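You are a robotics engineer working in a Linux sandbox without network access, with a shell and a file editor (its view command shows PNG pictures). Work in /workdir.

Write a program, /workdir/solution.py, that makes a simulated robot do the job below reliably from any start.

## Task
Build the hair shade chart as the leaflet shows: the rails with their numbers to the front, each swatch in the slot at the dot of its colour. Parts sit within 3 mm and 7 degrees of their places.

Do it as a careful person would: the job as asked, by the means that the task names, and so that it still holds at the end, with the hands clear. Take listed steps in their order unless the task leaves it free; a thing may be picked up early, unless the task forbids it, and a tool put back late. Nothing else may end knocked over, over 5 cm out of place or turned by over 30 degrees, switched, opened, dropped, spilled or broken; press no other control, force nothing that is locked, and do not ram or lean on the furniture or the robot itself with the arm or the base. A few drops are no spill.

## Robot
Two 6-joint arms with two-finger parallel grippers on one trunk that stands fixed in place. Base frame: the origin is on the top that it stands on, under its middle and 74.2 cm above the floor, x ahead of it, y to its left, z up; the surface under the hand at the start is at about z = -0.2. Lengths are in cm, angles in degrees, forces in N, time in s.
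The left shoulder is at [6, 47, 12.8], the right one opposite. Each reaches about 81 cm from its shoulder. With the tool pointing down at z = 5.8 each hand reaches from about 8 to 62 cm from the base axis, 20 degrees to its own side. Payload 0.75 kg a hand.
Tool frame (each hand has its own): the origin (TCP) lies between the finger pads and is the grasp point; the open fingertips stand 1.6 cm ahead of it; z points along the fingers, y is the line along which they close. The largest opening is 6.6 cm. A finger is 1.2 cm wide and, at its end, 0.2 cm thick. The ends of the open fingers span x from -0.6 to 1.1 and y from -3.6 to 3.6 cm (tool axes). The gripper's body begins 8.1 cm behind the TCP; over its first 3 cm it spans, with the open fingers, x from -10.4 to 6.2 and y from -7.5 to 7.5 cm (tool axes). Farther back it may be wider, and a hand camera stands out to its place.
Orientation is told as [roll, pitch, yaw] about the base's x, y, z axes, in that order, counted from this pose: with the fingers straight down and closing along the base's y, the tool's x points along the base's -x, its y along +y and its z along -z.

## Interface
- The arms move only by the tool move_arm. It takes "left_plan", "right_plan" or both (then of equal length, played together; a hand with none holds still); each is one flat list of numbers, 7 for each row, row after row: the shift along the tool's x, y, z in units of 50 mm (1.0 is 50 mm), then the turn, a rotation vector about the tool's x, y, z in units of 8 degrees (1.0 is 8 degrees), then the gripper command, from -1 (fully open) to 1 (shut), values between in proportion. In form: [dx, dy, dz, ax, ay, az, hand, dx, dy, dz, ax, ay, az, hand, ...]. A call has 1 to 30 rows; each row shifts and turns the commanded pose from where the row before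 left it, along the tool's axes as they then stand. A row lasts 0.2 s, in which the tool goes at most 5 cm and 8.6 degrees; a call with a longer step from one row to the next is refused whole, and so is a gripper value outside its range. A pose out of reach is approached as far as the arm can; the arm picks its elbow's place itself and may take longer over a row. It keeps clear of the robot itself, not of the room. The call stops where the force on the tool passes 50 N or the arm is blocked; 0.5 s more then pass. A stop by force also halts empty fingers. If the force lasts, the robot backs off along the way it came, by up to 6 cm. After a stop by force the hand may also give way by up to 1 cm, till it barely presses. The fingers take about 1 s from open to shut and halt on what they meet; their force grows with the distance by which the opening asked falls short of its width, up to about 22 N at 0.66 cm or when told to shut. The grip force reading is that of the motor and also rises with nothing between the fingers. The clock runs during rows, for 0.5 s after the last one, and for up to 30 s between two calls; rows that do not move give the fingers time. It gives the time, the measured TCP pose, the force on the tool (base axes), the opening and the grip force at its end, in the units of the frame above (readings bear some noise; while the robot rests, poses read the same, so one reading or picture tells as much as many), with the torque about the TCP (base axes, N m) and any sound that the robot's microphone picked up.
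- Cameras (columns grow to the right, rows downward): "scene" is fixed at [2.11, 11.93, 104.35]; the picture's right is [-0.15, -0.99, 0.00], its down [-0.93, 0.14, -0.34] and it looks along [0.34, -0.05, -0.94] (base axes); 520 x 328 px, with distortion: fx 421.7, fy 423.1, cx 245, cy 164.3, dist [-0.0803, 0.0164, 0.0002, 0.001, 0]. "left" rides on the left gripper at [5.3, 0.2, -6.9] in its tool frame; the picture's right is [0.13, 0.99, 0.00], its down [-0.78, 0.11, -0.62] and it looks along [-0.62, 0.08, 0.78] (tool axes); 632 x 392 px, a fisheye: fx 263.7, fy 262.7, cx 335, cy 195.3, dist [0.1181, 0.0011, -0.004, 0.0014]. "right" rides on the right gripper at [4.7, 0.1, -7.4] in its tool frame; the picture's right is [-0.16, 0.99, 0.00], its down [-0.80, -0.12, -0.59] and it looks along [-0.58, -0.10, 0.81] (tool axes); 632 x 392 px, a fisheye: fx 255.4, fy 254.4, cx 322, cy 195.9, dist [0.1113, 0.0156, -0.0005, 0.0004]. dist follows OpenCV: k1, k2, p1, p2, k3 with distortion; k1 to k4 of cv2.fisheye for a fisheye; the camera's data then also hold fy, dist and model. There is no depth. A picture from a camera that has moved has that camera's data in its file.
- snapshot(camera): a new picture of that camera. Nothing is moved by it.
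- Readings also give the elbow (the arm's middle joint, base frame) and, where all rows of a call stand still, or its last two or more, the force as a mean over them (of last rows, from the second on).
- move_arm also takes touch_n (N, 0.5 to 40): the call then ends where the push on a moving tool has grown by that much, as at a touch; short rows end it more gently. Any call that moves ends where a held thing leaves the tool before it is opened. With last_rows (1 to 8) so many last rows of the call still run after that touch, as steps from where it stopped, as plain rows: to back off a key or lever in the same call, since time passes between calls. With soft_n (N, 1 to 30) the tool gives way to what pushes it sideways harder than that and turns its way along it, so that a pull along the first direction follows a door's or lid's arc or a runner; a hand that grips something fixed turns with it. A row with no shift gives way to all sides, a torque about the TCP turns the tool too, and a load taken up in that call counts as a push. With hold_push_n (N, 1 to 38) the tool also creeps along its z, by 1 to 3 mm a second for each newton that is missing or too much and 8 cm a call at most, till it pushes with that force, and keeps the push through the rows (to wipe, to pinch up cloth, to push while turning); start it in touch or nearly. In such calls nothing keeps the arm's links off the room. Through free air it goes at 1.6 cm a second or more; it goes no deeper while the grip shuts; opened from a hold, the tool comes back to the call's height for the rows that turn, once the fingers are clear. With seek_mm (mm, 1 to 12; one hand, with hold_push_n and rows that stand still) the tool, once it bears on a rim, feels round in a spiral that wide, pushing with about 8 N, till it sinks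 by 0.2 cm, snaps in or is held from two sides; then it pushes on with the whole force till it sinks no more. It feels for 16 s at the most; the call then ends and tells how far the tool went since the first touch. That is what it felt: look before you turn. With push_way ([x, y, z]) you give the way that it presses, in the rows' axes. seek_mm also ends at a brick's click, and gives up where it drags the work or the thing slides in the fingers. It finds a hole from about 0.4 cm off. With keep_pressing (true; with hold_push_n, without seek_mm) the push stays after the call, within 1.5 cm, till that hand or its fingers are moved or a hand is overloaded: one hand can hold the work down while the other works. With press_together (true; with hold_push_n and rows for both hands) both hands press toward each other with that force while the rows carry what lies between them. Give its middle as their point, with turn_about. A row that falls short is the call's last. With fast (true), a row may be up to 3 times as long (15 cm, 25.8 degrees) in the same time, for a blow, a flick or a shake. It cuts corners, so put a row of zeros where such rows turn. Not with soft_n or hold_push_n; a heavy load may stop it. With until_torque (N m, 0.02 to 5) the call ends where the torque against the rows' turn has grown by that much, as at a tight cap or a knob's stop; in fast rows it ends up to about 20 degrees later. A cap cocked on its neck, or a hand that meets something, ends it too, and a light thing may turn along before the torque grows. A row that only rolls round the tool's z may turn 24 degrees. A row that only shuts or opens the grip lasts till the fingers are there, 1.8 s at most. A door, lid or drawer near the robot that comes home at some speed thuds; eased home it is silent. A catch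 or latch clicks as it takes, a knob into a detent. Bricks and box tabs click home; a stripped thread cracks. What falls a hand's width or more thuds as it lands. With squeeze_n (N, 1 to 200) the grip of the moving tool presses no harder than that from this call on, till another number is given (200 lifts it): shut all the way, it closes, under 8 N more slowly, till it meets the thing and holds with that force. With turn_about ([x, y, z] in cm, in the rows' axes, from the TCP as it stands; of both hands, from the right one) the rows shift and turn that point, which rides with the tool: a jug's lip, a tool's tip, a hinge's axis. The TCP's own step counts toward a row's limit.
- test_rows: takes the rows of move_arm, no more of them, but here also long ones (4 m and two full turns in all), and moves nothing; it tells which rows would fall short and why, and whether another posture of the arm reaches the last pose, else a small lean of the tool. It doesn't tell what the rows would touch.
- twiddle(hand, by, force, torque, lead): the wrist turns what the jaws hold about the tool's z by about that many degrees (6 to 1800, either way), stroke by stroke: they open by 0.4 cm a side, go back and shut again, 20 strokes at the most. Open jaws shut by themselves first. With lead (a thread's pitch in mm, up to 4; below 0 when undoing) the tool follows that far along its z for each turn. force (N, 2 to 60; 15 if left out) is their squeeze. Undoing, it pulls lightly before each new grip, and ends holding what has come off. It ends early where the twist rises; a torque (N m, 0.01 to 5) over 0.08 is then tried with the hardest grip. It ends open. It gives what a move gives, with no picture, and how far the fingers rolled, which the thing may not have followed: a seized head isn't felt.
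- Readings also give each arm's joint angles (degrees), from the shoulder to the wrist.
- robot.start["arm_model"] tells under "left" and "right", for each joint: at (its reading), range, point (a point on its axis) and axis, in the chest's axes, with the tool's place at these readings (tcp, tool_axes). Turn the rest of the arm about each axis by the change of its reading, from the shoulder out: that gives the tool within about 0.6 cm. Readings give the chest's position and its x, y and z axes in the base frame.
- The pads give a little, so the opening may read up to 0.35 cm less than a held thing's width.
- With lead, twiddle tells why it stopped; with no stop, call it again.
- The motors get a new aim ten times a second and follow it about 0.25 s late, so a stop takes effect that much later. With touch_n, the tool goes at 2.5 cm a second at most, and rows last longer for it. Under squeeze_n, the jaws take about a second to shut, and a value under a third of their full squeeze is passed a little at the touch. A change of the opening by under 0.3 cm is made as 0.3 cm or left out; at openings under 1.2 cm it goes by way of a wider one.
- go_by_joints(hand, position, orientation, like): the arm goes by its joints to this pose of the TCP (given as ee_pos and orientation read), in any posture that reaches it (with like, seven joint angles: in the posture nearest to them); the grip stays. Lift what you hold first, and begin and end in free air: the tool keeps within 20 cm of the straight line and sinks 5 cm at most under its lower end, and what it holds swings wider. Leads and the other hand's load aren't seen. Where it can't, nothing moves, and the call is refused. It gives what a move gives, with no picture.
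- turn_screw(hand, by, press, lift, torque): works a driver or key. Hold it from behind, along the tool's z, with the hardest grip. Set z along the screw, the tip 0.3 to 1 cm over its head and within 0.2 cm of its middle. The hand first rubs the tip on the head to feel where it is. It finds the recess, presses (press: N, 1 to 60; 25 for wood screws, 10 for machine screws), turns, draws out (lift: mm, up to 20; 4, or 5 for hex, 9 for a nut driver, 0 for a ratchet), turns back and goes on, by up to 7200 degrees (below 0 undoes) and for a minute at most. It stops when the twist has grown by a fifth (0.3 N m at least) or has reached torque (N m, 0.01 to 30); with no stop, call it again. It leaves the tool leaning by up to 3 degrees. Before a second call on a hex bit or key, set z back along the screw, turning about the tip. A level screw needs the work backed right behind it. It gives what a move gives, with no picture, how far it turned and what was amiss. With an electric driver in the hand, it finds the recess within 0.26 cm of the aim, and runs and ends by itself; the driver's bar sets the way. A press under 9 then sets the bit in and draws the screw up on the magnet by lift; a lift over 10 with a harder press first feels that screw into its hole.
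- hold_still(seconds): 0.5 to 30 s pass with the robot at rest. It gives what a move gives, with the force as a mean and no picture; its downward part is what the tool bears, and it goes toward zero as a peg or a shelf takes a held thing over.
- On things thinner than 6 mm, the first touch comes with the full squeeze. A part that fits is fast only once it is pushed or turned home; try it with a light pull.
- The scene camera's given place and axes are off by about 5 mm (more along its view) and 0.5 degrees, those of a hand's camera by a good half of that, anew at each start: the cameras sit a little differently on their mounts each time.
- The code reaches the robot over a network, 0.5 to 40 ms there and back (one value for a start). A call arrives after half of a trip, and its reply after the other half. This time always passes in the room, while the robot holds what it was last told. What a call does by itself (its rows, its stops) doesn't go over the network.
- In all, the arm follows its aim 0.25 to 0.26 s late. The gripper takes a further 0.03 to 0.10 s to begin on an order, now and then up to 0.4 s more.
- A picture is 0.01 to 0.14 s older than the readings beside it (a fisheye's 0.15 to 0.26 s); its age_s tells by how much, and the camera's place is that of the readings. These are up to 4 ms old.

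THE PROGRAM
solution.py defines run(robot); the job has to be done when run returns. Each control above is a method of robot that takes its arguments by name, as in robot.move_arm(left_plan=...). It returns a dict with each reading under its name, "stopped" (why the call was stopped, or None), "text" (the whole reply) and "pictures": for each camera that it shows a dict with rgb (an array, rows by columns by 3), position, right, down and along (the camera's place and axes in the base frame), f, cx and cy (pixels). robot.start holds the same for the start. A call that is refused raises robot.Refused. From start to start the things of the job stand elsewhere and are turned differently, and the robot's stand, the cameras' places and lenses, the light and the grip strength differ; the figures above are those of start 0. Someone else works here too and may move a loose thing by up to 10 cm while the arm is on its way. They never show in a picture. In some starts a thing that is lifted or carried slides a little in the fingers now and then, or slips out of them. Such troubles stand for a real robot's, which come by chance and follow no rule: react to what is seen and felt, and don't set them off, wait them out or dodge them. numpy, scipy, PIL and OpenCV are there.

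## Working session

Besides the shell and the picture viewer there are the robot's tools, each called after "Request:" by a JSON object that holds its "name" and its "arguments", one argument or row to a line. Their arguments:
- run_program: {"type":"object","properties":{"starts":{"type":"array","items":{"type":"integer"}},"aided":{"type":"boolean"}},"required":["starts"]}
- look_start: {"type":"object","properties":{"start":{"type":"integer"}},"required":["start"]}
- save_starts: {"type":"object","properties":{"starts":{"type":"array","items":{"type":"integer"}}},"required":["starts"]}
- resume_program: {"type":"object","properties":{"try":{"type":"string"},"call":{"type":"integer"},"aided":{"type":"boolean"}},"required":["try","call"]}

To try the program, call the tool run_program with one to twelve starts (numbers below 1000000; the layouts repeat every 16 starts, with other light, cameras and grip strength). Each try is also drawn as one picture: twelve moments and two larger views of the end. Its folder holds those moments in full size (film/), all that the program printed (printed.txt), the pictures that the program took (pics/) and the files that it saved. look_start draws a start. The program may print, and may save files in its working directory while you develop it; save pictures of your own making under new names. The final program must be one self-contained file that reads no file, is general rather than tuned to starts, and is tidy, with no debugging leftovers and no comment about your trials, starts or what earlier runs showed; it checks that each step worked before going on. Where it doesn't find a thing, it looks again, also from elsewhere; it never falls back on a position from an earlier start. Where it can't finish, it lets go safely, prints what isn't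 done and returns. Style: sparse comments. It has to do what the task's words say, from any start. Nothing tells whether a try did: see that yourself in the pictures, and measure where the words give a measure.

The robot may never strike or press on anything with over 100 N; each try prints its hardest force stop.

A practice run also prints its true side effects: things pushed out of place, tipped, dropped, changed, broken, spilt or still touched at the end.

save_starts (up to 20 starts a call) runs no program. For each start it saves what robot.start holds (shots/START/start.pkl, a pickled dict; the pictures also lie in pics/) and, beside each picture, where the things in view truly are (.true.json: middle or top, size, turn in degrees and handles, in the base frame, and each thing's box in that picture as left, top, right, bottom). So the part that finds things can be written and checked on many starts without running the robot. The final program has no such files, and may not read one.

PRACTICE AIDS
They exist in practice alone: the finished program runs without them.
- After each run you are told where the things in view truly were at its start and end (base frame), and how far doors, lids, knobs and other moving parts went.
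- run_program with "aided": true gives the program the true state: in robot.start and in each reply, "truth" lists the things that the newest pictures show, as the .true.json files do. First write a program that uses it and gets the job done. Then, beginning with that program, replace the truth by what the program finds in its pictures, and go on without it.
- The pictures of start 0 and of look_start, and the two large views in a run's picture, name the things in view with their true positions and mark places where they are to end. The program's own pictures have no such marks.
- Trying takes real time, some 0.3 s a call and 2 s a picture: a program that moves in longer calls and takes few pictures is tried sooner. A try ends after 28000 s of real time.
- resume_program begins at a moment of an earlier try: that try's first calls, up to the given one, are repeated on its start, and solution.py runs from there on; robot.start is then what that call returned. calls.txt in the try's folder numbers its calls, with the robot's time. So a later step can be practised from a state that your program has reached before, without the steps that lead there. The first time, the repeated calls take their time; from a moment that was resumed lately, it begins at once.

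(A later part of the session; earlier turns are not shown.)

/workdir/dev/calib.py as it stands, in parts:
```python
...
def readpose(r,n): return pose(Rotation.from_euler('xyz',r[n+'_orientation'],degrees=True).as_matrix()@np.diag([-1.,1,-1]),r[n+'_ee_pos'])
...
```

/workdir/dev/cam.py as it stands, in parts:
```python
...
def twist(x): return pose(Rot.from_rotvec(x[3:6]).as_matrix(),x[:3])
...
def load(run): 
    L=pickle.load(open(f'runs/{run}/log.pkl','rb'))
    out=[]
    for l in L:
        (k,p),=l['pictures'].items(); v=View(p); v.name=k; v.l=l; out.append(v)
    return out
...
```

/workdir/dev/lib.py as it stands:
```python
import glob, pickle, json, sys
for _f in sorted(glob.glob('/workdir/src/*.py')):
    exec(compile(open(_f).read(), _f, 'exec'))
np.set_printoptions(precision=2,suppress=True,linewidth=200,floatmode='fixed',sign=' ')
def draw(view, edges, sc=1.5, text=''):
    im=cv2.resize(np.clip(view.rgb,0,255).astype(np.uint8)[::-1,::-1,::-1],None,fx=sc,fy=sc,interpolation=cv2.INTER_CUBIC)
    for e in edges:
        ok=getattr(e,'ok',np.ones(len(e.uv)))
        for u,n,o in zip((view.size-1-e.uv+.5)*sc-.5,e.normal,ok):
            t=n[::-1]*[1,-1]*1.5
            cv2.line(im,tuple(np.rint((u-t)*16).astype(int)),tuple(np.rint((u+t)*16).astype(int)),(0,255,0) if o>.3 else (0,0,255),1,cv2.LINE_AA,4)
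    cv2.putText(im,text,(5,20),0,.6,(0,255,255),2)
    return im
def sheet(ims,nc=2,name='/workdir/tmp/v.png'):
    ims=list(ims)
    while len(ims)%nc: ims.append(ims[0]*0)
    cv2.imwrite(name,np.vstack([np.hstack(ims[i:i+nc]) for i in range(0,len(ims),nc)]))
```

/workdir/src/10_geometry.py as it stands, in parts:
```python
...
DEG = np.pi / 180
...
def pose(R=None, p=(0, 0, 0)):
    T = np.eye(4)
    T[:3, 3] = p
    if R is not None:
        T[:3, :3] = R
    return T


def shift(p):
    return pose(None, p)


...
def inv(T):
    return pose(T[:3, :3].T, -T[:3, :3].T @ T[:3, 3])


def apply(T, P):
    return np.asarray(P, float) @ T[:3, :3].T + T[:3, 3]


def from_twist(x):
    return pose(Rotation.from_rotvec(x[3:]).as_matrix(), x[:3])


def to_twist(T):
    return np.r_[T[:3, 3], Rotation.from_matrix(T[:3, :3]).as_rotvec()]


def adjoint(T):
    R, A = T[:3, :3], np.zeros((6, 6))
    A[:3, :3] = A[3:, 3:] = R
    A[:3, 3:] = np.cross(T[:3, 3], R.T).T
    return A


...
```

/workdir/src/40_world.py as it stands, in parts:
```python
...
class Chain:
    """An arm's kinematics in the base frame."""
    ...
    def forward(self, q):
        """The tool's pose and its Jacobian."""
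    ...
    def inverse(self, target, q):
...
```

```bash
cd /workdir && export OMP_NUM_THREADS=1 && head -c 1500 runs/004_start4/calls.txt; cat > tmp/b3.py <<'E'
__name__='x'; exec(open('/workdir/dev/calib.py').read())
for run,st in (('004_start4',4),('004_start14',14)):
    S=pickle.load(open(f'shots/{st}/start.pkl','rb')); M=pickle.load(open(f'runs/{run}/moves.pkl','rb'))
    n='left'; ch=Chain(S,n); H=readpose(S,n); mine=H.copy(); C=H.copy(); q0=ch.inverse(H,ch.home)
    for m in M:
        if m['arm']!=n: continue
        new=pose(m['cR'],m['cp']); rel=inv(mine)@new; mine=new
        C=pose(H[:3,:3]@rel[:3,:3]@H[:3,:3].T@C[:3,:3],C[:3,3]+H[:3,:3]@rel[:3,3])
        H=readpose(m['r'],n); q=ch.inverse(H,np.array(m['r'][n+'_joint angles'])[[0,1,3,4,5,6]]*DEG)
        if st==4: print(m['tag'],'dq',(q-q0)/DEG,'H0',(ch.inverse(mine,q)-q)/DEG,'H1',(ch.inverse(C,q)-q)/DEG)
        q0=q
E
python3 tmp/b3.py
```

```text
1 1.9 s move_arm
2 3.5 s move_arm
3 3.8 s snapshot
4 5.3 s move_arm
5 5.7 s snapshot
6 7.6 s move_arm
7 8.0 s snapshot
8 9.9 s move_arm
9 10.2 s snapshot
10 11.6 s move_arm
11 11.9 s snapshot
12 15.0 s move_arm
13 15.4 s snapshot
14 18.5 s move_arm
15 18.9 s snapshot
16 20.2 s move_arm
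17 20.5 s snapshot
18 21.5 s move_arm
19 21.8 s snapshot
20 23.7 s move_arm
21 24.1 s snapshot
22 26.0 s move_arm
23 26.4 s snapshot
24 27.5 s move_arm
25 27.9 s snapshot
26 29.0 s move_arm
27 29.3 s snapshot
28 30.6 s move_arm
29 31.0 s snapshot
30 33.1 s move_arm
31 33.5 s snapshot
32 35.4 s move_arm
33 35.8 s snapshot
34 37.3 s move_arm
35 37.6 s snapshot
36 39.2 s move_arm
37 39.5 s snapshot
38 40.4 s move_arm
39 40.8 s snapshot
40 42.7 s move_arm
41 43.1 s snapshot
42 44.6 s move_arm
43 44.9 s snapshot
44 45.7 s move_arm
45 46.0 s snapshot
46 46.7 s move_arm
47 47.1 s snapshot
48 47.8 s move_arm
49 48.2 s snapshot
50 48.9 s move_arm
51 49.2 s snapshot
52 50.0 s move_arm
53 50.3 s snapshot
54 51.0 s move_arm
55 51.4 s snapshot
56 52.1 s move_arm
57 52.5 s snapshot
58 53.2 s move_arm
59 53.5 s snapshot
60 54.3 s move_arm
61 54.6 s snapshot
62 55.3 s move_arm
63 55.7 s snapshot
64 56.4 s move_arm
65 56.8 s snapshot
66 57.5 s move_arm
67 57.8 s snapshot
68 58.7 s move_arm
69 59.0 s snapshot
70 59.7 s move_arm
71 60.1 s snapshot
72 60.8 s move_arm
73 61.2 s snapshot
74 61.9 s move_arm
75 62.2 s snapshot
76 63.0 s move_arm
77 63.3 s snapshot
78 64.0 s move_arm
79 64.4 s snapshot
80 65.1 s move_a dq [  9.15  -0.92  17.37   0.01 -18.53  18.05] H0 [ 0.13  0.45  0.46  0.02 -0.28  0.64] H1 [ 0.13  0.45  0.46  0.02 -0.28  0.64]
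 dq [-12.69  -0.36   5.62  -0.12  -4.58 -11.99] H0 [-0.04  0.25 -0.32  0.14  0.03 -0.24] H1 [-0.03  0.65 -1.02  0.14  0.33 -0.22]
 dq [  2.88 -15.97  24.46   0.12  -8.19 -41.43] H0 [ 0.30 -0.62  0.04 -0.01  0.26 -0.60] H1 [ 0.35 -0.24 -0.54 -0.01  0.57 -0.55]
 dq [ -1.25  10.37 -16.76  -0.04   5.85 -47.25] H0 [-0.35  0.96 -1.23 -0.00  0.50 -0.25] H1 [-0.45  1.41 -1.95  0.14  0.92 -0.35]
 dq [ 10.32  -6.45  18.34  -0.02 -11.25  10.33] H0 [ 0.13 -0.79  0.13  0.02  0.24  0.23] H1 [-0.01 -0.48 -0.27  0.19  0.47  0.05]
 dq [ -8.34 -13.26  -2.11   0.18  15.87  80.86] H0 [-0.34 -0.69 -0.47 -0.10  0.21  0.56] H1 [-0.24 -0.13 -1.25 -0.43  0.61  0.63]
 dq [ -3.88 -18.19  26.05   0.06  -8.76  86.10] H0 [-0.37 -0.34  0.39 -0.17 -0.15  0.54] H1 [-0.21  0.90 -1.28 -0.94  1.60  0.76]
 dq [  1.63  -6.05  22.34  -0.03 -16.44   2.39] H0 [ 0.79 -0.05  0.09 -0.15 -0.00  0.95] H1 [ 0.82  1.03 -1.33 -0.89  1.69  1.23]
 dq [ -0.14   2.06   7.49  -0.01 -10.58  -0.26] H0 [ 0.09  0.99  0.00 -0.13  0.08  0.35] H1 [ 0.15  1.98 -1.42 -0.96  1.85  0.84]
 dq [  0.03  -7.38 -16.93  -0.08  25.83 -44.30] H0 [ 0.04  0.04 -1.06 -0.03  0.61 -0.36] H1 [ 1.09 -0.06 -1.21 -2.21  0.95  0.91]
 dq [ -6.21   2.38  -7.16   0.27   4.13 -51.41] H0 [-0.07  1.00 -0.98 -0.30  0.25 -0.26] H1 [ 0.17 -0.09 -0.11 -1.42 -1.05  0.04]
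 dq [  5.77  -0.21  14.92   0.05 -15.06   5.27] H0 [ 0.47  0.25  0.61 -0.35 -0.24  0.77] H1 [ 0.95 -0.78  1.37 -1.70 -1.36  1.68]
 dq [  3.13   3.59  10.13  -0.12 -14.46   3.20] H0 [ 0.80  1.19  0.59 -0.22 -0.44  1.02] H1 [ 1.43  0.29  1.28 -1.86 -1.52  2.54]
 dq [ 39.25  -0.23   5.45 -27.92   4.65  54.51] H0 [ 0.42  1.03 -0.11  0.40  0.16  0.03] H1 [ 1.37  1.04  0.35 -1.52  0.51  2.53]
 dq [ -41.97   -4.20  -13.79   27.75    8.73 -102.01] H0 [ 0.07  1.10 -1.20 -0.08  0.85  0.09] H1 [-0.18 -0.79  0.53 -0.48 -1.53  0.09]
 dq [  0.01   6.12   7.26  -0.00 -13.92 -44.50] H0 [ 0.08  0.97  0.06 -0.12  0.26 -0.36] H1 [-1.17 -0.55  1.61  1.17 -2.09 -2.21]
 dq [ -6.11  -4.18 -20.00   0.02  25.80  -6.58] H0 [-0.12  0.38 -1.41 -0.14  0.69 -0.11] H1 [-1.62 -1.62  0.42  1.20 -1.32 -1.65]
 dq [-15.62  14.55 -17.58   0.30   2.44 -15.54] H0 [ 0.19  1.01 -1.16 -0.44  0.41  0.12] H1 [-1.36 -0.55  0.77  1.42 -1.73 -1.48]
 dq [-0.06  1.63  6.17  0.06 -8.50 -0.13] H0 [ 0.25  0.76  0.55 -0.51 -0.35  0.25] H1 [-1.24 -0.70  2.41  1.41 -2.51 -1.60]
 dq [ 23.58   7.96 -23.11  -0.45  15.81  23.58] H0 [ 0.25  1.50 -1.74 -0.04  0.56  0.25] H1 [-0.56 -1.09  1.57  0.93 -2.54 -0.42]
 dq [  4.74  22.68 -19.28  -0.13  -3.12   4.84] H0 [ 0.31  0.89 -0.72  0.09 -0.13  0.21] H1 [-0.22 -2.38  4.50  0.85 -4.53 -0.26]
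fine dq [-0.05  0.47 -0.67  0.04  0.11  0.05] H0 [ 0.17  0.70 -0.54  0.06 -0.03 -0.03] H1 [-0.37 -2.60  4.73  0.82 -4.44 -0.50]
fine dq [ 0.06  0.25 -0.44 -0.09  0.15  0.06] H0 [-0.07  0.73 -0.60  0.15  0.03 -0.27] H1 [-0.62 -2.59  4.72  0.92 -4.41 -0.75]
fine dq [-0.06  0.33 -0.56  0.09  0.26 -0.16] H0 [-0.20  0.69 -0.55  0.06 -0.01 -0.30] H1 [-0.75 -2.66  4.82  0.84 -4.48 -0.78]
fine dq [-0.01  0.22 -0.40  0.00  0.19 -0.11] H0 [-0.38  0.76 -0.66  0.06  0.02 -0.38] H1 [-0.93 -2.61  4.77  0.84 -4.47 -0.85]
fine dq [-0.00  0.04 -0.07  0.00  0.03 -0.00] H0 [-0.19  0.43 -0.07  0.06 -0.23 -0.19] H1 [-0.74 -2.91  5.30  0.84 -4.69 -0.66]
fine dq [ 0.03 -0.04  0.07 -0.06 -0.16  0.03] H0 [-0.03  0.19  0.36  0.11 -0.29 -0.03] H1 [-0.57 -3.14  5.68  0.89 -4.73 -0.50]
fine dq [-0.02  0.09 -0.00  0.00 -0.09 -0.02] H0 [ 0.18 -0.18  0.86  0.11 -0.42  0.18] H1 [-0.37 -3.49  6.14  0.88 -4.83 -0.29]
fine dq [ 0.01  0.08  0.27  0.02 -0.13  0.21] H0 [ 0.35 -0.55  1.08  0.09 -0.49  0.15] H1 [-0.19 -3.83  6.31  0.85 -4.89 -0.32]
fine dq [ 0.23 -0.03  0.60 -0.01 -0.26  0.23] H0 [ 0.31 -0.79  0.95  0.11 -0.44  0.11] H1 [-0.22 -4.05  6.14  0.85 -4.81 -0.36]
fine dq [ 0.19  0.04  0.51 -0.01 -0.23  0.19] H0 [ 0.31 -1.10  0.91  0.12 -0.41  0.11] H1 [-0.22 -4.34  6.05  0.85 -4.76 -0.36]
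fine dq [ 0.17 -0.22  0.62 -0.03 -0.30  0.17] H0 [ 0.33 -1.14  0.76  0.15 -0.31  0.13] H1 [-0.19 -4.36  5.85  0.88 -4.63 -0.33]
fine dq [ 0.20 -0.28  0.40  0.00 -0.12  0.20] H0 [ 0.33 -1.12  0.81  0.15 -0.38  0.12] H1 [-0.20 -4.32  5.86  0.87 -4.68 -0.34]
fine dq [-0.02  0.00  0.02  0.06  0.11 -0.03] H0 [ 0.16 -0.86  0.33  0.09 -0.29 -0.04] H1 [-0.37 -4.08  5.43  0.82 -4.62 -0.51]
fine dq [ 0.02 -0.05  0.06 -0.03  0.08  0.02] H0 [-0.05 -0.55 -0.19  0.12 -0.17 -0.25] H1 [-0.58 -3.79  4.95  0.86 -4.52 -0.72]
fine dq [-0.05  0.02 -0.19  0.03  0.08 -0.05] H0 [-0.19 -0.30 -0.48  0.09 -0.05 -0.39] H1 [-0.73 -3.56  4.71  0.83 -4.42 -0.86]
fine dq [-0.04  0.04 -0.48 -0.03  0.21 -0.24] H0 [-0.34 -0.07 -0.48  0.11 -0.05 -0.34] H1 [-0.88 -3.35  4.76  0.87 -4.45 -0.81]
fine dq [-0.08 -0.07  0.14  0.01 -0.39 -0.08] H0 [-0.37 -0.47  0.22  0.10 -0.03 -0.37] H1 [-0.91 -3.71  5.36  0.86 -4.37 -0.85]
fine dq [-0.04  0.02  0.35  0.02 -0.15 -0.04] H0 [-0.43 -0.96  0.69  0.08 -0.23 -0.44] H1 [-0.98 -4.16  5.74  0.85 -4.52 -0.92]
fine dq [-0.06 -0.35  0.95 -0.07 -0.42 -0.05] H0 [-0.49 -1.08  0.54  0.15 -0.15 -0.49] H1 [-1.04 -4.24  5.51  0.92 -4.40 -0.99]
fine dq [-0.15 -0.53  0.84 -0.00 -0.30 -0.15] H0 [-0.45 -1.00  0.50  0.15 -0.19 -0.45] H1 [-1.01 -4.12  5.38  0.93 -4.38 -0.96]
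fine dq [ 0.02 -0.05  0.12  0.02  0.15  0.02] H0 [-0.36 -0.50 -0.41  0.13  0.00 -0.36] H1 [-0.91 -3.66  4.55  0.90 -4.24 -0.86]
fine dq [-0.02 -0.02 -0.63  0.01  0.34 -0.02] H0 [-0.23 -0.02 -0.59  0.12  0.01 -0.23] H1 [-0.77 -3.21  4.46  0.88 -4.29 -0.72]
fine dq [ 0.00  0.05 -0.83 -0.05  0.34  0.00] H0 [-0.12  0.41 -0.58  0.16  0.02 -0.12] H1 [-0.67 -2.83  4.56  0.92 -4.33 -0.60]
fine dq [ 0.01  0.21 -0.97  0.01  0.45  0.01] H0 [-0.02  0.68 -0.45  0.15 -0.07 -0.02] H1 [-0.56 -2.60  4.79  0.91 -4.47 -0.50]
fine dq [-0.01  0.46 -0.77  0.00  0.31 -0.01] H0 [ 0.09  0.71 -0.54  0.15 -0.01  0.09] H1 [-0.44 -2.62  4.80  0.90 -4.46 -0.37]
fine dq [-0.01  0.51 -0.91 -0.00  0.40  0.09] H0 [ 0.21  0.70 -0.50  0.15 -0.03  0.12] H1 [-0.32 -2.68  4.94  0.90 -4.54 -0.34]
fine dq [ 0.03  0.45 -0.81 -0.00  0.36  0.13] H0 [ 0.29  0.76 -0.59  0.15 -0.00  0.09] H1 [-0.24 -2.67  4.96  0.89 -4.57 -0.36]
fine dq [ 0.03  0.49 -0.81 -0.00  0.32  0.03] H0 [ 0.36  0.78 -0.70  0.15  0.08  0.17] H1 [-0.16 -2.70  4.97  0.89 -4.55 -0.27]
fine dq [-0.00  0.13 -0.20  0.03 -0.02 -0.00] H0 [ 0.26  0.14  0.42  0.12 -0.30  0.06] H1 [-0.27 -3.29  5.98  0.86 -4.88 -0.38]
fine dq [ 0.01 -0.01  0.46 -0.03 -0.35  0.01] H0 [ 0.15 -0.36  0.86  0.15 -0.34 -0.05] H1 [-0.38 -3.73  6.30  0.90 -4.85 -0.50]
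fine dq [ 0.01  0.02  1.07 -0.02 -0.46  0.01] H0 [ 0.04 -0.88  0.67  0.17 -0.26 -0.16] H1 [-0.50 -4.21  6.01  0.92 -4.72 -0.62]
fine dq [-0.00 -0.15  0.74  0.02 -0.37  0.00] H0 [-0.07 -1.22  0.79  0.15 -0.26 -0.27] H1 [-0.61 -4.50  6.03  0.90 -4.66 -0.74]
fine dq [ 0.00  0.04 -0.11  0.02  0.29  0.00] H0 [-0.07 -1.26  0.51  0.13 -0.17 -0.27] H1 [-0.61 -4.55  5.77  0.88 -4.58 -0.74]
fine dq [-0.04 -0.12  0.08  0.02  0.26 -0.04] H0 [-0.03 -1.13  0.04  0.10 -0.04 -0.23] H1 [-0.56 -4.44  5.32  0.86 -4.46 -0.69]
fine dq [ 0.01 -0.20  0.17  0.02  0.25  0.01] H0 [-0.04 -0.92 -0.53  0.08  0.09 -0.24] H1 [-0.57 -4.24  4.77  0.83 -4.33 -0.70]
fine dq [ 0.02  0.08 -0.75 -0.06  0.54  0.01] H0 [-0.05 -0.99 -0.18  0.14 -0.06 -0.26] H1 [-0.59 -4.31  5.12  0.89 -4.49 -0.70]
fine dq [ 0.00  0.07 -0.20  0.01 -0.18  0.00] H0 [-0.06 -1.07  0.42  0.13 -0.27 -0.26] H1 [-0.60 -4.38  5.71  0.88 -4.69 -0.71]
fine dq [ 0.02 -0.07  0.31 -0.02 -0.47  0.02] H0 [-0.08 -1.00  0.51  0.15 -0.19 -0.27] H1 [-0.61 -4.31  5.78  0.90 -4.61 -0.73]
fine dq [-0.02  0.01  0.02  0.03 -0.12 -0.02] H0 [-0.06 -1.02  0.87  0.12 -0.45 -0.26] H1 [-0.60 -4.31  6.13  0.87 -4.86 -0.72]
fine dq [-0.03 -0.02  0.49 -0.00 -0.47 -0.03] H0 [-0.03 -1.00  0.76  0.12 -0.36 -0.23] H1 [-0.57 -4.28  5.99  0.87 -4.76 -0.70]
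fine dq [ 0.02 -0.00  0.20 -0.02 -0.41  0.02] H0 [-0.05 -0.99  0.95  0.14 -0.33 -0.25] H1 [-0.59 -4.26  6.16  0.89 -4.72 -0.72]
fine dq [ 0.01  0.04  0.36 -0.03 -0.30  0.01] H0 [-0.06 -1.02  0.96  0.17 -0.41 -0.26] H1 [-0.60 -4.28  6.15  0.93 -4.79 -0.74]
fine dq [-0.00 -0.12  1.05  0.02 -0.71  0.00] H0 [-0.06 -0.90  0.28  0.15 -0.07 -0.26] H1 [-0.60 -4.14  5.45  0.91 -4.44 -0.75]
fine dq [ 0.02  0.09  0.22  0.00 -0.31  0.02] H0 [-0.07 -0.97  0.41  0.15 -0.13 -0.28] H1 [-0.61 -4.21  5.57  0.91 -4.50 -0.77]
fine dq [-0.03 -0.05  0.02  0.02  0.24 -0.03] H0 [-0.05 -0.94  0.03  0.13 -0.00 -0.25] H1 [-0.59 -4.18  5.20  0.88 -4.37 -0.74]
fine dq [ 0.05  0.03 -0.07 -0.04  0.45  0.05] H0 [-0.09 -0.98 -0.27  0.17 -0.07 -0.30] H1 [-0.63 -4.23  4.92  0.93 -4.45 -0.78]
fine dq [-0.04  0.04 -0.41 -0.00  0.37 -0.04] H0 [-0.06 -1.03 -0.23  0.17 -0.07 -0.26] H1 [-0.59 -4.28  4.96  0.93 -4.45 -0.74]
fine dq [-0.01 -0.09 -0.48  0.07  0.39 -0.02] H0 [-0.04 -0.94 -0.12  0.10 -0.08 -0.25] H1 [-0.58 -4.20  5.08  0.86 -4.47 -0.71]
 dq [-55.69 -68.34  55.92   1.31  11.99  25.25] H0 [ 1.29  0.09 -1.09 -1.19  0.29  1.14] H1 [ 2.90 -1.40 -2.24 -3.15 -0.03  2.37]
```

```bash
cd /workdir && export OMP_NUM_THREADS=1 && cat > tmp/b3.py <<'E'
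__name__='x'; exec(open('/workdir/dev/calib.py').read())
from scipy.optimize import least_squares
for run,st in (('004_start4',4),('004_start14',14)):
  S=pickle.load(open(f'shots/{st}/start.pkl','rb')); M=pickle.load(open(f'runs/{run}/moves.pkl','rb'))
  for n in('left','right'):
    ch=Chain(S,n); H0=readpose(S,n); q0=ch.inverse(H0,ch.home); D=[]
    for m in M:
        if m['arm']!=n: continue
        mine=pose(m['cR'],m['cp'])
        H=readpose(m['r'],n); q=ch.inverse(H,np.array(m['r'][n+'_joint angles'])[[0,1,3,4,5,6]]*DEG)
        qc=ch.inverse(mine,q); J=ch.forward(qc)[1]
        A=np.linalg.solve(J,adjoint(shift(H0[:3,3]-mine[:3,3])))
        D.append(((q-q0)/DEG,(qc-q)/DEG,A/DEG,m['tag'],q/DEG)); q0=q
    def f(x): return np.concatenate([((e+A@x[:6]-x[6:12]*np.sign(dq)-x[12:])*(np.abs(dq)>.3)) for dq,e,A,t,q in D if t!='fine']+[x[:3]*.1,x[12:]*.1,x[6:12]*.01])
    x=least_squares(f,np.zeros(18),loss='soft_l1',f_scale=.1).x
    print(run,n,S[n+'_ee_pos'],S[n+'_orientation'],'off',x[:3],x[3:6]/DEG,'band',x[6:12],'bias',x[12:])
    for dq,e,A,t,q in D:
        if t!='fine' and (st==4 or n=='right'): print('  q',np.round(q).astype(int),'dq',np.round(dq).astype(int),'e',e+A@x[:6])
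E
python3 tmp/b3.py
```

```text
004_start4 left [35.01, 4.36, 22.89] [1.2, 0.8, -0.4] off [-0.03  0.16  0.87] [-0.69 -0.68  0.00] band [ 0.27  0.48  0.65 -0.05  0.27  0.42] bias [ 0.06 -0.38 -0.59 -0.33  0.25  0.10]
  q [ 65  41  43   0  96  73] dq [  9  -1  17   0 -19  18] e [ 0.16 -0.43  0.38 -0.31 -0.23  0.63]
  q [ 52  40  48   0  91  61] dq [-13   0   6   0  -5 -12] e [-0.10 -0.62 -0.51  0.02  0.13 -0.30]
  q [ 55  24  73   0  83  20] dq [  3 -16  24   0  -8 -41] e [ 0.26 -1.53 -0.06 -0.18  0.31 -0.62]
  q [ 54  35  56   0  89 -27] dq [ -1  10 -17   0   6 -47] e [-0.41  0.08 -1.39 -0.14  0.58 -0.31]
  q [ 64  28  74   0  78 -17] dq [ 10  -6  18   0 -11  10] e [ 0.13 -1.69  0.09 -0.30  0.28  0.29]
  q [ 56  15  72   0  93  64] dq [ -8 -13  -2   0  16  81] e [-0.36 -1.59 -0.57 -0.27  0.26  0.53]
  q [ 52  -3  98   0  85 150] dq [ -4 -18  26   0  -9  86] e [-0.45 -1.25  0.30 -0.28 -0.11  0.48]
  q [ 54  -9 121   0  68 152] dq [  2  -6  22   0 -16   2] e [ 0.70 -0.97  0.03 -0.31  0.03  0.92]
  q [ 53  -7 128   0  58 152] dq [  0   2   7   0 -11   0] e [-0.04  0.07 -0.07 -0.30  0.11  0.31]
  q [ 53 -14 111   0  84 108] dq [  0  -7 -17   0  26 -44] e [-0.03 -0.87 -1.13 -0.17  0.63 -0.41]
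  q [ 47 -12 104   0  88  56] dq [ -6   2  -7   0   4 -51] e [-0.22  0.10 -1.07 -0.34  0.28 -0.41]
  q [ 53 -12 119   0  73  62] dq [  6   0  15   0 -15   5] e [ 0.38 -0.67  0.54 -0.49 -0.22  0.72]
  q [ 56  -9 129   0  58  65] dq [  3   4  10   0 -14   3] e [ 0.70  0.27  0.54 -0.45 -0.41  1.04]
  q [ 95  -9 135 -28  63 119] dq [ 39   0   5 -28   5  55] e [ 0.58  0.31 -0.03 -0.35  0.45  0.59]
  q [ 53 -13 121   0  72  17] dq [ -42   -4  -14   28    9 -102] e [-0.03  0.19 -1.27 -0.23  0.88  0.05]
  q [ 53  -7 128   0  58 -27] dq [  0   6   7   0 -14 -45] e [-0.05  0.05 -0.01 -0.28  0.30 -0.40]
  q [ 47 -11 108   0  83 -34] dq [ -6  -4 -20   0  26  -7] e [-0.27 -0.52 -1.50 -0.17  0.72 -0.25]
  q [ 32   3  91   0  86 -49] dq [-16  15 -18   0   2 -16] e [-0.09  0.18 -1.34 -0.22  0.47 -0.17]
  q [ 32   5  97   0  77 -49] dq [ 0  2  6  0 -9  0] e [-0.00 -0.08  0.38 -0.28 -0.29 -0.05]
  q [ 55  13  74   0  93 -26] dq [ 24   8 -23   0  16  24] e [ 0.24  0.60 -1.84 -0.21  0.61  0.22]
  q [ 60  36  54   0  90 -21] dq [  5  23 -19   0  -3   5] e [ 0.30  0.00 -0.83 -0.16 -0.07  0.20]
  q [  5 -31 110   1 102   5] dq [-56 -68  56   1  12  25] e [ 0.02 -0.49 -1.23 -0.56  0.25  0.01]
004_start4 right [28.25, -21.33, 30.76] [-0.9, 0.8, 0.2] off [ 0.02 -0.02  0.25] [ 0.37 -0.39  0.17] band [ 0.25  0.55  0.47  0.26  0.06  0.43] bias [ 0.02 -0.39 -0.36 -0.27 -0.12 -0.15]
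  q [ 20 -28 107   0 101  20] dq [-29 -27  31   0  -5 -28] e [-0.29 -0.34 -0.22 -0.17  0.21 -0.70]
  q [ 35   2  85   0  93  26] dq [ 15  31 -23   0  -8   6] e [ 0.30  0.20 -0.85 -0.15 -0.11 -0.18]
  q [ 33   9  86   0  84  24] dq [ -2   7   2   0 -10  -2] e [ 0.00  0.10 -0.17 -0.29  0.14 -0.14]
  q [ 49  15  68   0  98  39] dq [ 16   6 -19   0  14  15] e [ 0.25  0.31 -1.15 -0.26  0.21  0.24]
  q [ 58  40  46   0  94  49] dq [ 10  25 -22   0  -3  10] e [ 0.16  0.19 -1.57 -0.10  0.50  0.18]
  q [ 59  39  46   0  97   6] dq [  1  -1   0   0   2 -43] e [ 0.33 -2.10  0.57  0.09 -0.42 -0.63]
  q [ 60  39  46   0  97 -39] dq [  0   0   0   0   0 -45] e [ 0.14 -1.70  0.08  0.17 -0.42 -0.72]
  q [ 54  25  75   0  82 -45] dq [ -5 -14  28   0 -15  -6] e [-0.24 -1.38  0.14  0.10 -0.35 -0.63]
  q [ 54  24  64   0  94 -45] dq [  0  -1 -11   0  13   0] e [-0.25 -0.99 -1.30  0.10  0.13 -0.53]
  q [ 33   2  94   0  85 -66] dq [-22 -22  30   0  -9 -21] e [-0.06 -0.79 -0.48 -0.02  0.25 -0.44]
  q [ 36  -4 111   0  73 -63] dq [  3  -5  17   0 -12   3] e [ 0.28 -0.93  0.47 -0.03 -0.48  0.12]
  q [ 20  -8 122   0  66 -79] dq [-16  -4  11   0  -7 -16] e [-0.35 -0.44 -0.18 -0.17 -0.21 -0.56]
  q [ 31   8 100   0  72 -68] dq [ 11  16 -22   0   6  11] e [ 0.27  0.18 -0.85 -0.29 -0.03  0.19]
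  q [ 33   2  94   0  86  23] dq [ 2 -6 -6  0 13 91] e [ 0.20 -1.05 -0.73 -0.27 -0.12  0.45]
  q [  33    3  102    0   75  113] dq [  0   1   8   0 -11  90] e [ 0.15 -0.03  0.45 -0.26 -0.47  0.44]
  q [  54   22   71    0   86  134] dq [ 21  20 -31   0  12  21] e [ 0.21  0.22 -1.11 -0.24  0.08  0.45]
  q [  60   37   47    0   96  140] dq [  6  15 -24   0  10   6] e [ 0.10 -0.12 -0.55 -0.20 -0.26  0.31]
  q [ 43   9  84   0  88  34] dq [ -17  -28   37    0   -9 -106] e [-0.17 -1.34  0.63 -0.11 -0.35 -0.74]
  q [ 62 -25 136 -29  54  68] dq [ 19 -34  52 -29 -34  33] e [ 0.55 -0.26  0.30 -0.75 -0.30  0.68]
  q [ 70 -10 153 -76  40 124] dq [  8  15  16 -47 -14  57] e [ 0.36  0.16  0.12 -0.32 -0.16  0.27]
  q [ 70 -26 144 -53  51  93] dq [  0 -16  -8  23  11 -32] e [ 0.25 -0.14 -0.66  0.04 -0.13 -0.32]
  q [64 -1 96 -1 84 64] dq [ -6  25 -48  53  33 -29] e [-0.59  0.34 -0.64  0.58  0.06 -0.52]
  q [ 64   0  95   0  85  63] dq [ 0  0  0  1  0  0] e [-0.47  0.01 -0.15  0.03 -0.36 -0.25]
  q [ 64   0  95   0  85  63] dq [ 0  0  0  0  0  0] e [-0.44 -0.02 -0.08 -0.01 -0.54 -0.21]
  q [ 64   0  95   0  85  63] dq [ 0  0  0  0  0  0] e [-0.44  0.00 -0.10 -0.01 -0.31 -0.21]
  q [ 64   0  95   0  85  63] dq [ 0  0  0  0  0  0] e [-0.44 -0.06 -0.01 -0.01 -0.57 -0.21]
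  q [ 64   0  95   0  85  63] dq [ 0  0  0  0  0  0] e [-0.44 -0.08 -0.04 -0.01 -0.51 -0.12]
  q [ 64   0  95   0  85  63] dq [ 0  0  0  0  0  0] e [-0.47 -0.08 -0.05  0.03 -0.38 -0.14]
  q [ 64   0  95   0  85  63] dq [ 0  0  0  0  0  0] e [-0.44 -0.06 -0.06 -0.01 -0.51 -0.11]
  q [ 64   0  95   0  85  63] dq [ 0  0  0  0  0  0] e [-0.47 -0.13  0.05  0.08 -0.74 -0.15]
004_start14 left [33.76, 10.36, 26.06] [1.1, 0.9, -0.3] off [ 0.03  0.06  0.92] [-0.73 -0.86 -0.06] band [ 0.17  0.58  0.75  0.04  0.27  0.35] bias [ 0.05 -0.71 -0.82 -0.34  0.25  0.11]
004_start14 right [35.85, -21.29, 23.08] [-0.9, 0.9, 0.3] off [-0.18 -0.07  0.75] [ 0.99 -0.45  0.04] band [ 0.29  0.47  0.77  0.01  0.10  0.32] bias [-0.04 -1.02 -0.25  0.45  0.10 -0.18]
  q [ 20 -29 107   0 102  20] dq [-21 -36  27   0   8 -21] e [-0.33 -0.68  0.19  0.51  0.16 -0.46]
  q [ 41   3  84   0  93  48] dq [ 22  32 -23   0  -8  29] e [ 0.43 -0.46 -1.17  0.35  0.42  0.41]
  q [ 38   9  87   0  84  45] dq [-4  6  3  0 -9 -4] e [ 0.03 -0.77  0.67  0.36 -0.15 -0.14]
  q [  51   24   53    0  103   58] dq [ 13  15 -33   0  19  13] e [ 0.25 -0.76 -0.56  0.16  0.08  0.45]
  q [ 54  35  56   0  89 -28] dq [  3  11   3   0 -14 -86] e [ 0.31 -0.84  0.18  0.51  0.10 -0.53]
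  q [ 40   1  93   0  85 -43] dq [-14 -33  37   0  -3 -15] e [-0.33 -1.60  0.37  0.61  0.25 -0.41]
  q [ 46  -2 109   0  74 -37] dq [  6  -4  15   0 -12   6] e [ 0.25 -1.69  0.85  0.51 -0.33  0.16]
  q [ 34 -13 127   0  66 -49] dq [-12 -11  18   0  -7 -12] e [-0.29 -1.38  0.60  0.69  0.09 -0.60]
  q [ 37   7 102   0  71 -46] dq [  3  20 -25   0   5   3] e [ 0.26 -0.35 -1.15  0.55  0.54  0.05]
  q [ 40   1  95   0  85  47] dq [ 3 -6 -7  0 14 93] e [ 0.15 -1.44 -0.91  0.44  0.39  0.19]
  q [  40    2  103    0   74  137] dq [  0   1   8   0 -11  90] e [ 0.05 -0.58  0.44  0.59 -0.06 -0.25]
  q [  55   35   51    0   94  152] dq [ 15  32 -51   0  20  15] e [ 0.07 -0.51 -1.16  0.54  0.22  0.08]
  q [ 48  14  78   0  89  55] dq [ -7 -21  26   0  -5 -97] e [-0.46 -2.14  0.91  0.55 -0.27 -0.80]
  q [ 77  -9 122 -33  67  97] dq [ 29 -22  44 -33 -22  42] e [ 0.18 -1.53  0.09  0.19  0.29 -0.49]
  q [ 83   4 132 -57  59 129] dq [  6  13  10 -24  -8  32] e [ 0.36  0.26  0.98  0.49 -0.45  0.21]
  q [ 83  -6 127 -50  70 113] dq [  0 -11  -5   8  11 -16] e [ 0.18 -1.37 -1.04  0.43  0.25 -0.82]
  q [64 -1 96 -1 84 64] dq [-19   6 -31  49  15 -49] e [-0.42 -0.54 -0.78  0.67  0.32 -0.32]
  q [ 64   0  96   0  85  64] dq [ 0  0  0  0  0  0] e [-0.42 -0.63 -0.59  0.45  0.01 -0.30]
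  q [ 64   0  96   0  85  64] dq [ 0  0  0  0  0  0] e [-0.39 -0.76 -0.49  0.40 -0.10 -0.27]
  q [64  0 96 -1 85 64] dq [ 0  0  0  0  0  0] e [-0.43 -0.80 -0.45  0.62 -0.10 -0.22]
  q [ 64   0  96   0  85  64] dq [ 0  0  0  0  0  0] e [-0.45 -0.81 -0.41  0.40 -0.12 -0.22]
  q [64  0 96 -1 85 64] dq [ 0  0  0  0  0  0] e [-0.45 -0.81 -0.46  0.62 -0.09 -0.24]
  q [ 64   0  96   0  85  64] dq [ 0  0  0  0  0  0] e [-0.35 -0.80 -0.46  0.27 -0.04 -0.01]
  q [ 64   0  96   0  85  64] dq [ 0  0  0  0  0  0] e [-0.37 -0.80 -0.46  0.49 -0.04 -0.25]
  q [ 64   0  96   0  85  64] dq [ 0  0  0  0  0  0] e [-0.36 -0.88 -0.29  0.49 -0.36 -0.24]
```

```bash
cd /workdir && python3 -c "
import cv2,glob,numpy as np,pickle
fs=sorted(glob.glob('runs/004_start4/film/*.png'))
ims=[cv2.imread(f) for f in fs]; print(ims[0].shape)
ims=[cv2.resize(i,None,fx=900/i.shape[1],fy=900/i.shape[1],interpolation=cv2.INTER_CUBIC) for i in ims]
cv2.imwrite('tmp/v.png',np.vstack([np.hstack([ims[0],ims[3]]),np.hstack([ims[6],ims[10]])]))
S=pickle.load(open('shots/4/start.pkl','rb'))
print({k:v for k,v in S['pictures']['left'].items() if k!='rgb'}); print(S.keys())
"
```

```text
(400, 640, 3)
{'position': array([30.02,  4.02, 30.46]), 'right': array([-0.1172,  0.9923,  0.0415]), 'down': array([0.7989, 0.0694, 0.5975]), 'along': array([ 0.5899,  0.1032, -0.8008]), 'f': 252.9, 'cx': 321.0, 'cy': 201.2, 'fy': 252.0, 'dist': array([1.244e-01, 5.600e-03, 1.000e-04, 1.700e-03]), 'model': 'fisheye', 'age_s': 0.223}
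dict_keys(['stopped', 'text', 'time_s', 'left_ee_pos', 'left_orientation', 'left_wrist_force', 'left_ft_torque', 'left_finger_gap', 'left_grasp_force', 'left_joint angles', 'left_elbow', 'right_ee_pos', 'right_orientation', 'right_wrist_force', 'right_ft_torque', 'right_finger_gap', 'right_grasp_force', 'right_joint angles', 'right_elbow', 'chest position', 'chest axes', 'pictures', 'arm_model'])
```

View /workdir/tmp/v.png

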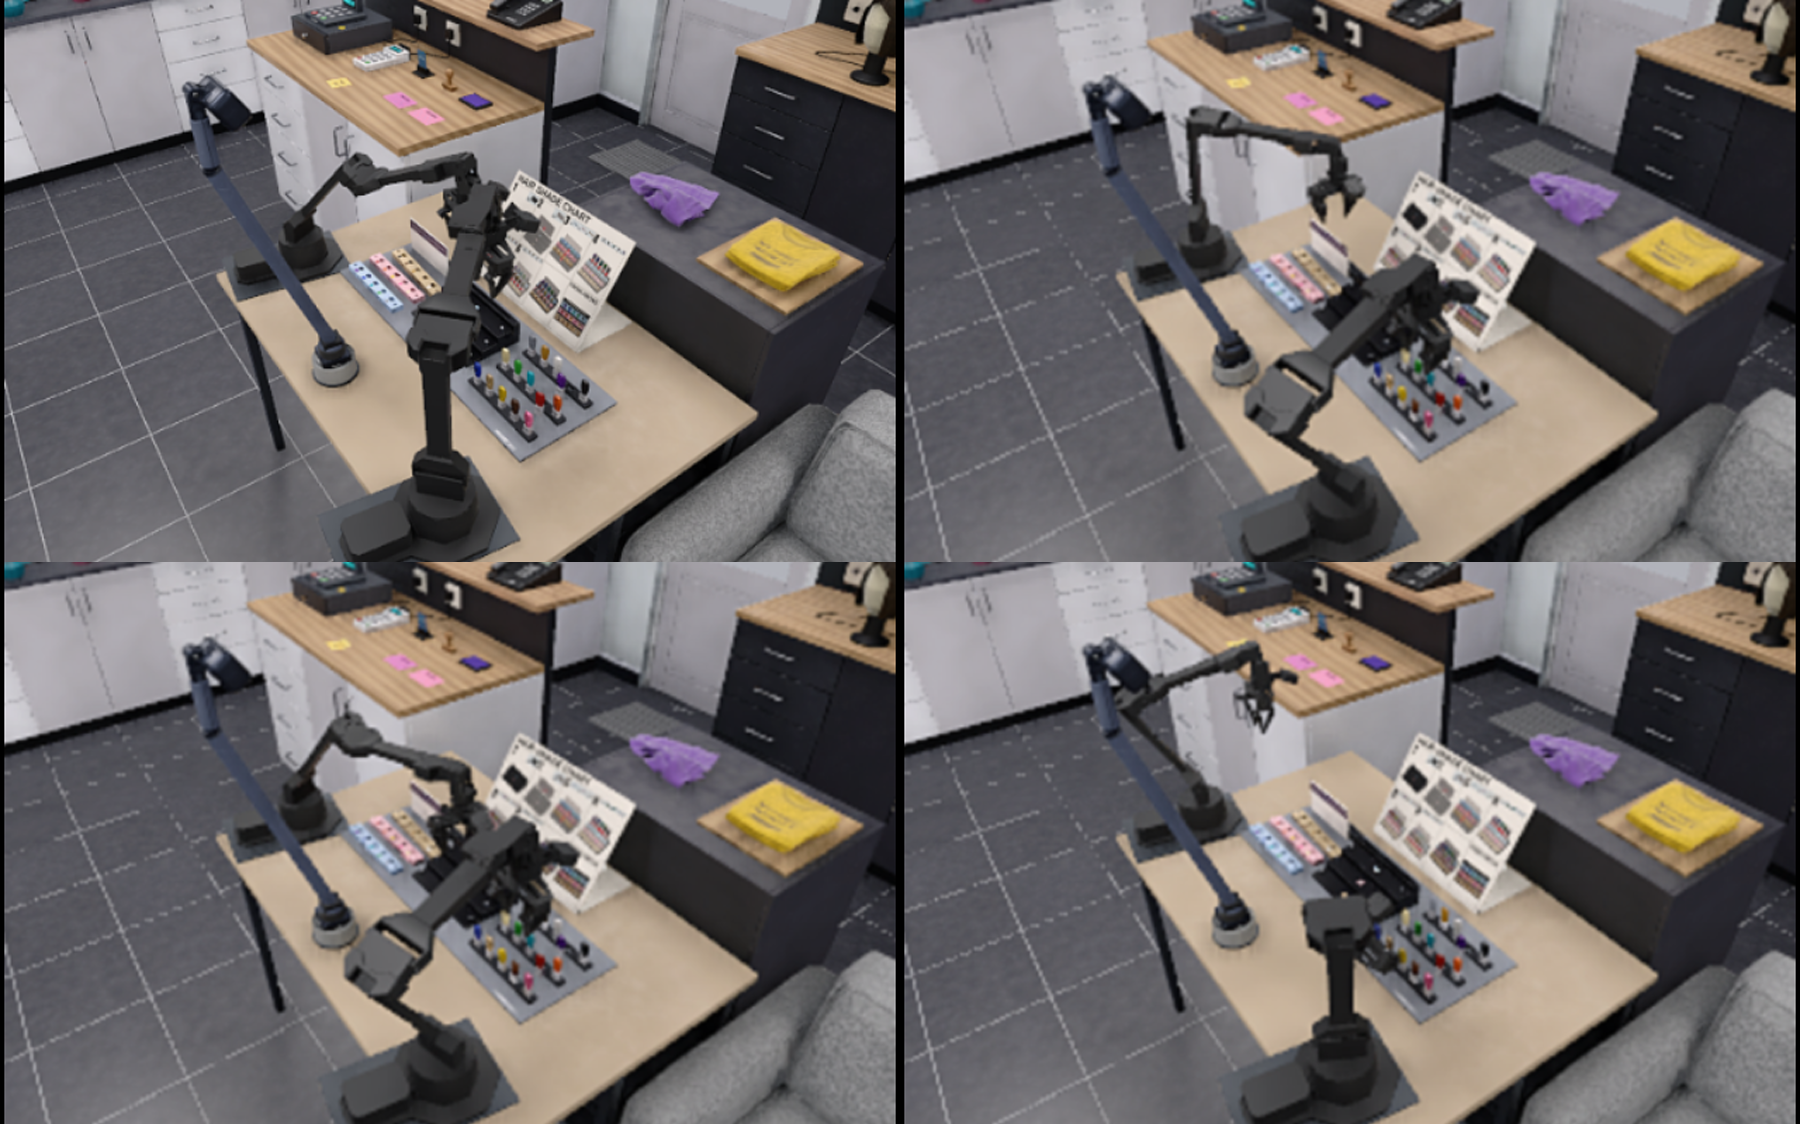

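```bash
cd /workdir && export OMP_NUM_THREADS=1 && mkdir -p old && cp -r src old/src1 && cp -r dev old/dev1 && cat > tmp/chain.py <<'E'
class Chain:
    """An arm's kinematics in the base frame. Joints: waist, shoulder, elbow, forearm, wrist, twist."""

    def __init__(self, start, name):
        model = start['arm_model'][name]
        shoulder, elbow, wrist = np.array(model['point'])[[1, 3, 5]]
        self.shoulder = shoulder @ np.array(start['chest axes']) + start['chest position']
        self.upper, self.fore = np.linalg.norm(elbow - shoulder), np.linalg.norm(wrist - elbow)
        self.wrist = np.array(model['tool_axes']) @ (wrist - model['tcp'])

    def forward(self, q):
        upper = about_z(q[0]) @ about_y(q[1])
        fore = upper @ about_y(q[2])
        R = fore @ about_z(q[3]) @ about_y(q[4]) @ about_z(q[5])
        return pose(R, self.shoulder + self.upper * upper[:, 2] + self.fore * fore[:, 2] - R @ self.wrist)

    def inverse(self, T):
        v, a, b = apply(T, self.wrist) - self.shoulder, self.upper, self.fore
        waist, elbow = np.arctan2(v[1], v[0]), np.arccos(np.clip((v @ v - a * a - b * b) / (2 * a * b), -1, 1))
        shoulder = np.arctan2(np.hypot(v[0], v[1]), v[2]) - np.arctan2(b * np.sin(elbow), a + b * np.cos(elbow))
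        R = (about_z(waist) @ about_y(shoulder + elbow)).T @ T[:3, :3]
        return np.array([waist, shoulder, elbow, np.arctan2(R[1, 2], R[0, 2]), np.arccos(np.clip(R[2, 2], -1, 1)),
                         np.arctan2(R[2, 1], -R[2, 0])])

def about_y(a):
    return np.array([[np.cos(a), 0, np.sin(a)], [0, 1, 0], [-np.sin(a), 0, np.cos(a)]])


def about_z(a):
    return np.array([[np.cos(a), -np.sin(a), 0], [np.sin(a), np.cos(a), 0], [0, 0, 1]])
E
cat > dev/e3.py <<'E'
import pickle
FL=np.diag([-1.,1,-1])
def P(p,o): return pose(Rotation.from_euler('xyz',o,degrees=True).as_matrix()@FL,p)
LOG=[];M=[]
class A:
    def __init__(s,robot,n): s.r=robot; s.n=n; s.c=Chain(robot.start,n); s.g=-1
    def note(s,r,tag=''):
        s.H=P(r[s.n+'_ee_pos'],r[s.n+'_orientation']); s.q=s.c.inverse(s.H); s.last=r
        M.append(dict(n=s.n,tag=tag,H=s.H,q=s.q,qc=s.c.inverse(s.aim),r={k:v for k,v in r.items() if k not in('pictures','truth')}))
    def jump(s,p,o):
        r=s.r.go_by_joints(hand=s.n,position=p,orientation=o); s.aim=P(p,o); s.note(r,'jump'); return r
    def to(s,T,still=2,tag='',step=2.):
        d=to_twist(inv(s.aim)@T); n=int(max(1,np.ceil(np.linalg.norm(d[:3])/step),np.ceil(np.linalg.norm(d[3:])/DEG/6)))
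        rows=[]; a=s.aim
        for i in range(n):
            b=s.aim@from_twist(d*(i+1)/n); x=to_twist(inv(a)@b); a=b; rows.append([*(x[:3]/5),*(x[3:]/DEG/8),s.g])
        rows+=[[0]*6+[s.g]]*still
        for i in range(0,len(rows),30): r=s.r.move_arm(**{s.n+'_plan':[float(v) for q in rows[i:i+30] for v in q]})
        s.aim=T; s.note(r,tag)
        if r['stopped'] or 'out of reach' in r['text']: print(tag,r['text'][:300])
def snap(robot,cam,tag,arms):
    time.sleep(.3); r=robot.snapshot(camera=cam); LOG.append(dict(tag=tag,pictures={k:dict(v) for k,v in r['pictures'].items()},H=[a.H for a in arms]))
def run(robot):
    L=A(robot,'left'); R=A(robot,'right')
    print(R.jump([26,-30,26],[0,0,0])['text'][:400]); L.jump([33,8,17],[-15,0,0])
    L.to(L.aim,tag='still'); L.to(L.aim,tag='still')
    for j in range(6):
        st=[.1,.25,.25,.06,.1,.15][j]*DEG
        for d in [1]*6+[-1]*12+[1]*12+[-6]:
            q=L.c.inverse(L.aim); q[j]+=d*st; L.to(L.c.forward(q),tag='j%d'%j,still=1)
    L.to(P([28,8,24],[0,0,0])); R.to(P([28,-14,27],[0,-50,90]))
    for g,yaw in((-.5,0),(-.5,-45),(-.5,-90),(.9,-90),(-1,-90),(-.5,45),(-.5,90)):
        L.g=g; L.to(P([28,8,24],[0,0,yaw])); snap(robot,'right',f'{g} {yaw}',(L,R))
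    L.to(P([28,2,30],[-80,0,0])); snap(robot,'right','end',(L,R))
    pickle.dump(LOG,open('log.pkl','wb')); pickle.dump(M,open('moves.pkl','wb'))
E
cat src/10_geometry.py tmp/chain.py dev/e3.py > solution.py; python3 - <<'E'
exec(open('solution.py').read())
S=pickle.load(open('shots/4/start.pkl','rb'))
for n in('left','right'):
    c=Chain(S,n); H=P(S[n+'_ee_pos'],S[n+'_orientation']); q=c.inverse(H); print(c.__dict__,q/DEG,S[n+'_joint angles'],np.abs(c.forward(q)-H).max())
c=Chain(S,'left')
for T in(P([33,8,17],[-15,0,0]),P([28,8,24],[0,0,90]),P([28,2,30],[-80,0,0])): print(c.inverse(T)/DEG)
print(Chain(S,'right').inverse(P([28,-14,27],[0,-50,90]))/DEG)
E
```

```text
{'shoulder': array([ 6.0147, 46.9894, 12.79  ]), 'upper': np.float64(30.583907533210994), 'fore': np.float64(30.00180161256987), 'wrist': array([-1.4962000e-02,  5.4840000e-03, -1.9976419e+01])} [-5.57696524e+01  5.29679983e+01  1.41815763e+01  2.60934687e-02
  1.14292415e+02 -5.53508390e+01] [55.7, 41.7, 0.0, 25.6, 0.1, 114.2, 55.4] 7.105427357601002e-15
{'shoulder': array([  6.0053, -47.0106,  12.79  ]), 'upper': np.float64(30.58467753630893), 'fore': np.float64(30.008447144095943), 'wrist': array([-1.3645000e-02, -7.7000000e-04, -1.9974594e+01])} [4.90762360e+01 1.02415748e+01 6.46083832e+01 1.10928123e-02
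 1.06354132e+02 4.88729642e+01] [49.1, -1.0, 0.0, 75.9, 0.0, 106.3, 48.8] 1.0658141036401503e-14
[-51.39271487  26.2506229   71.26745575  -9.83933348  70.91963779
 -49.11243194]
[ -60.57897255   29.57723869   51.62659422    0.           98.79616709
 -150.57897255]
[-49.00796751   9.55490957  98.87751378 -96.21010661  40.52665709
  16.72849022]
[ 38.85238073  -2.9262402   99.59512781  45.67715893  56.49922174
 -68.06190133]
```

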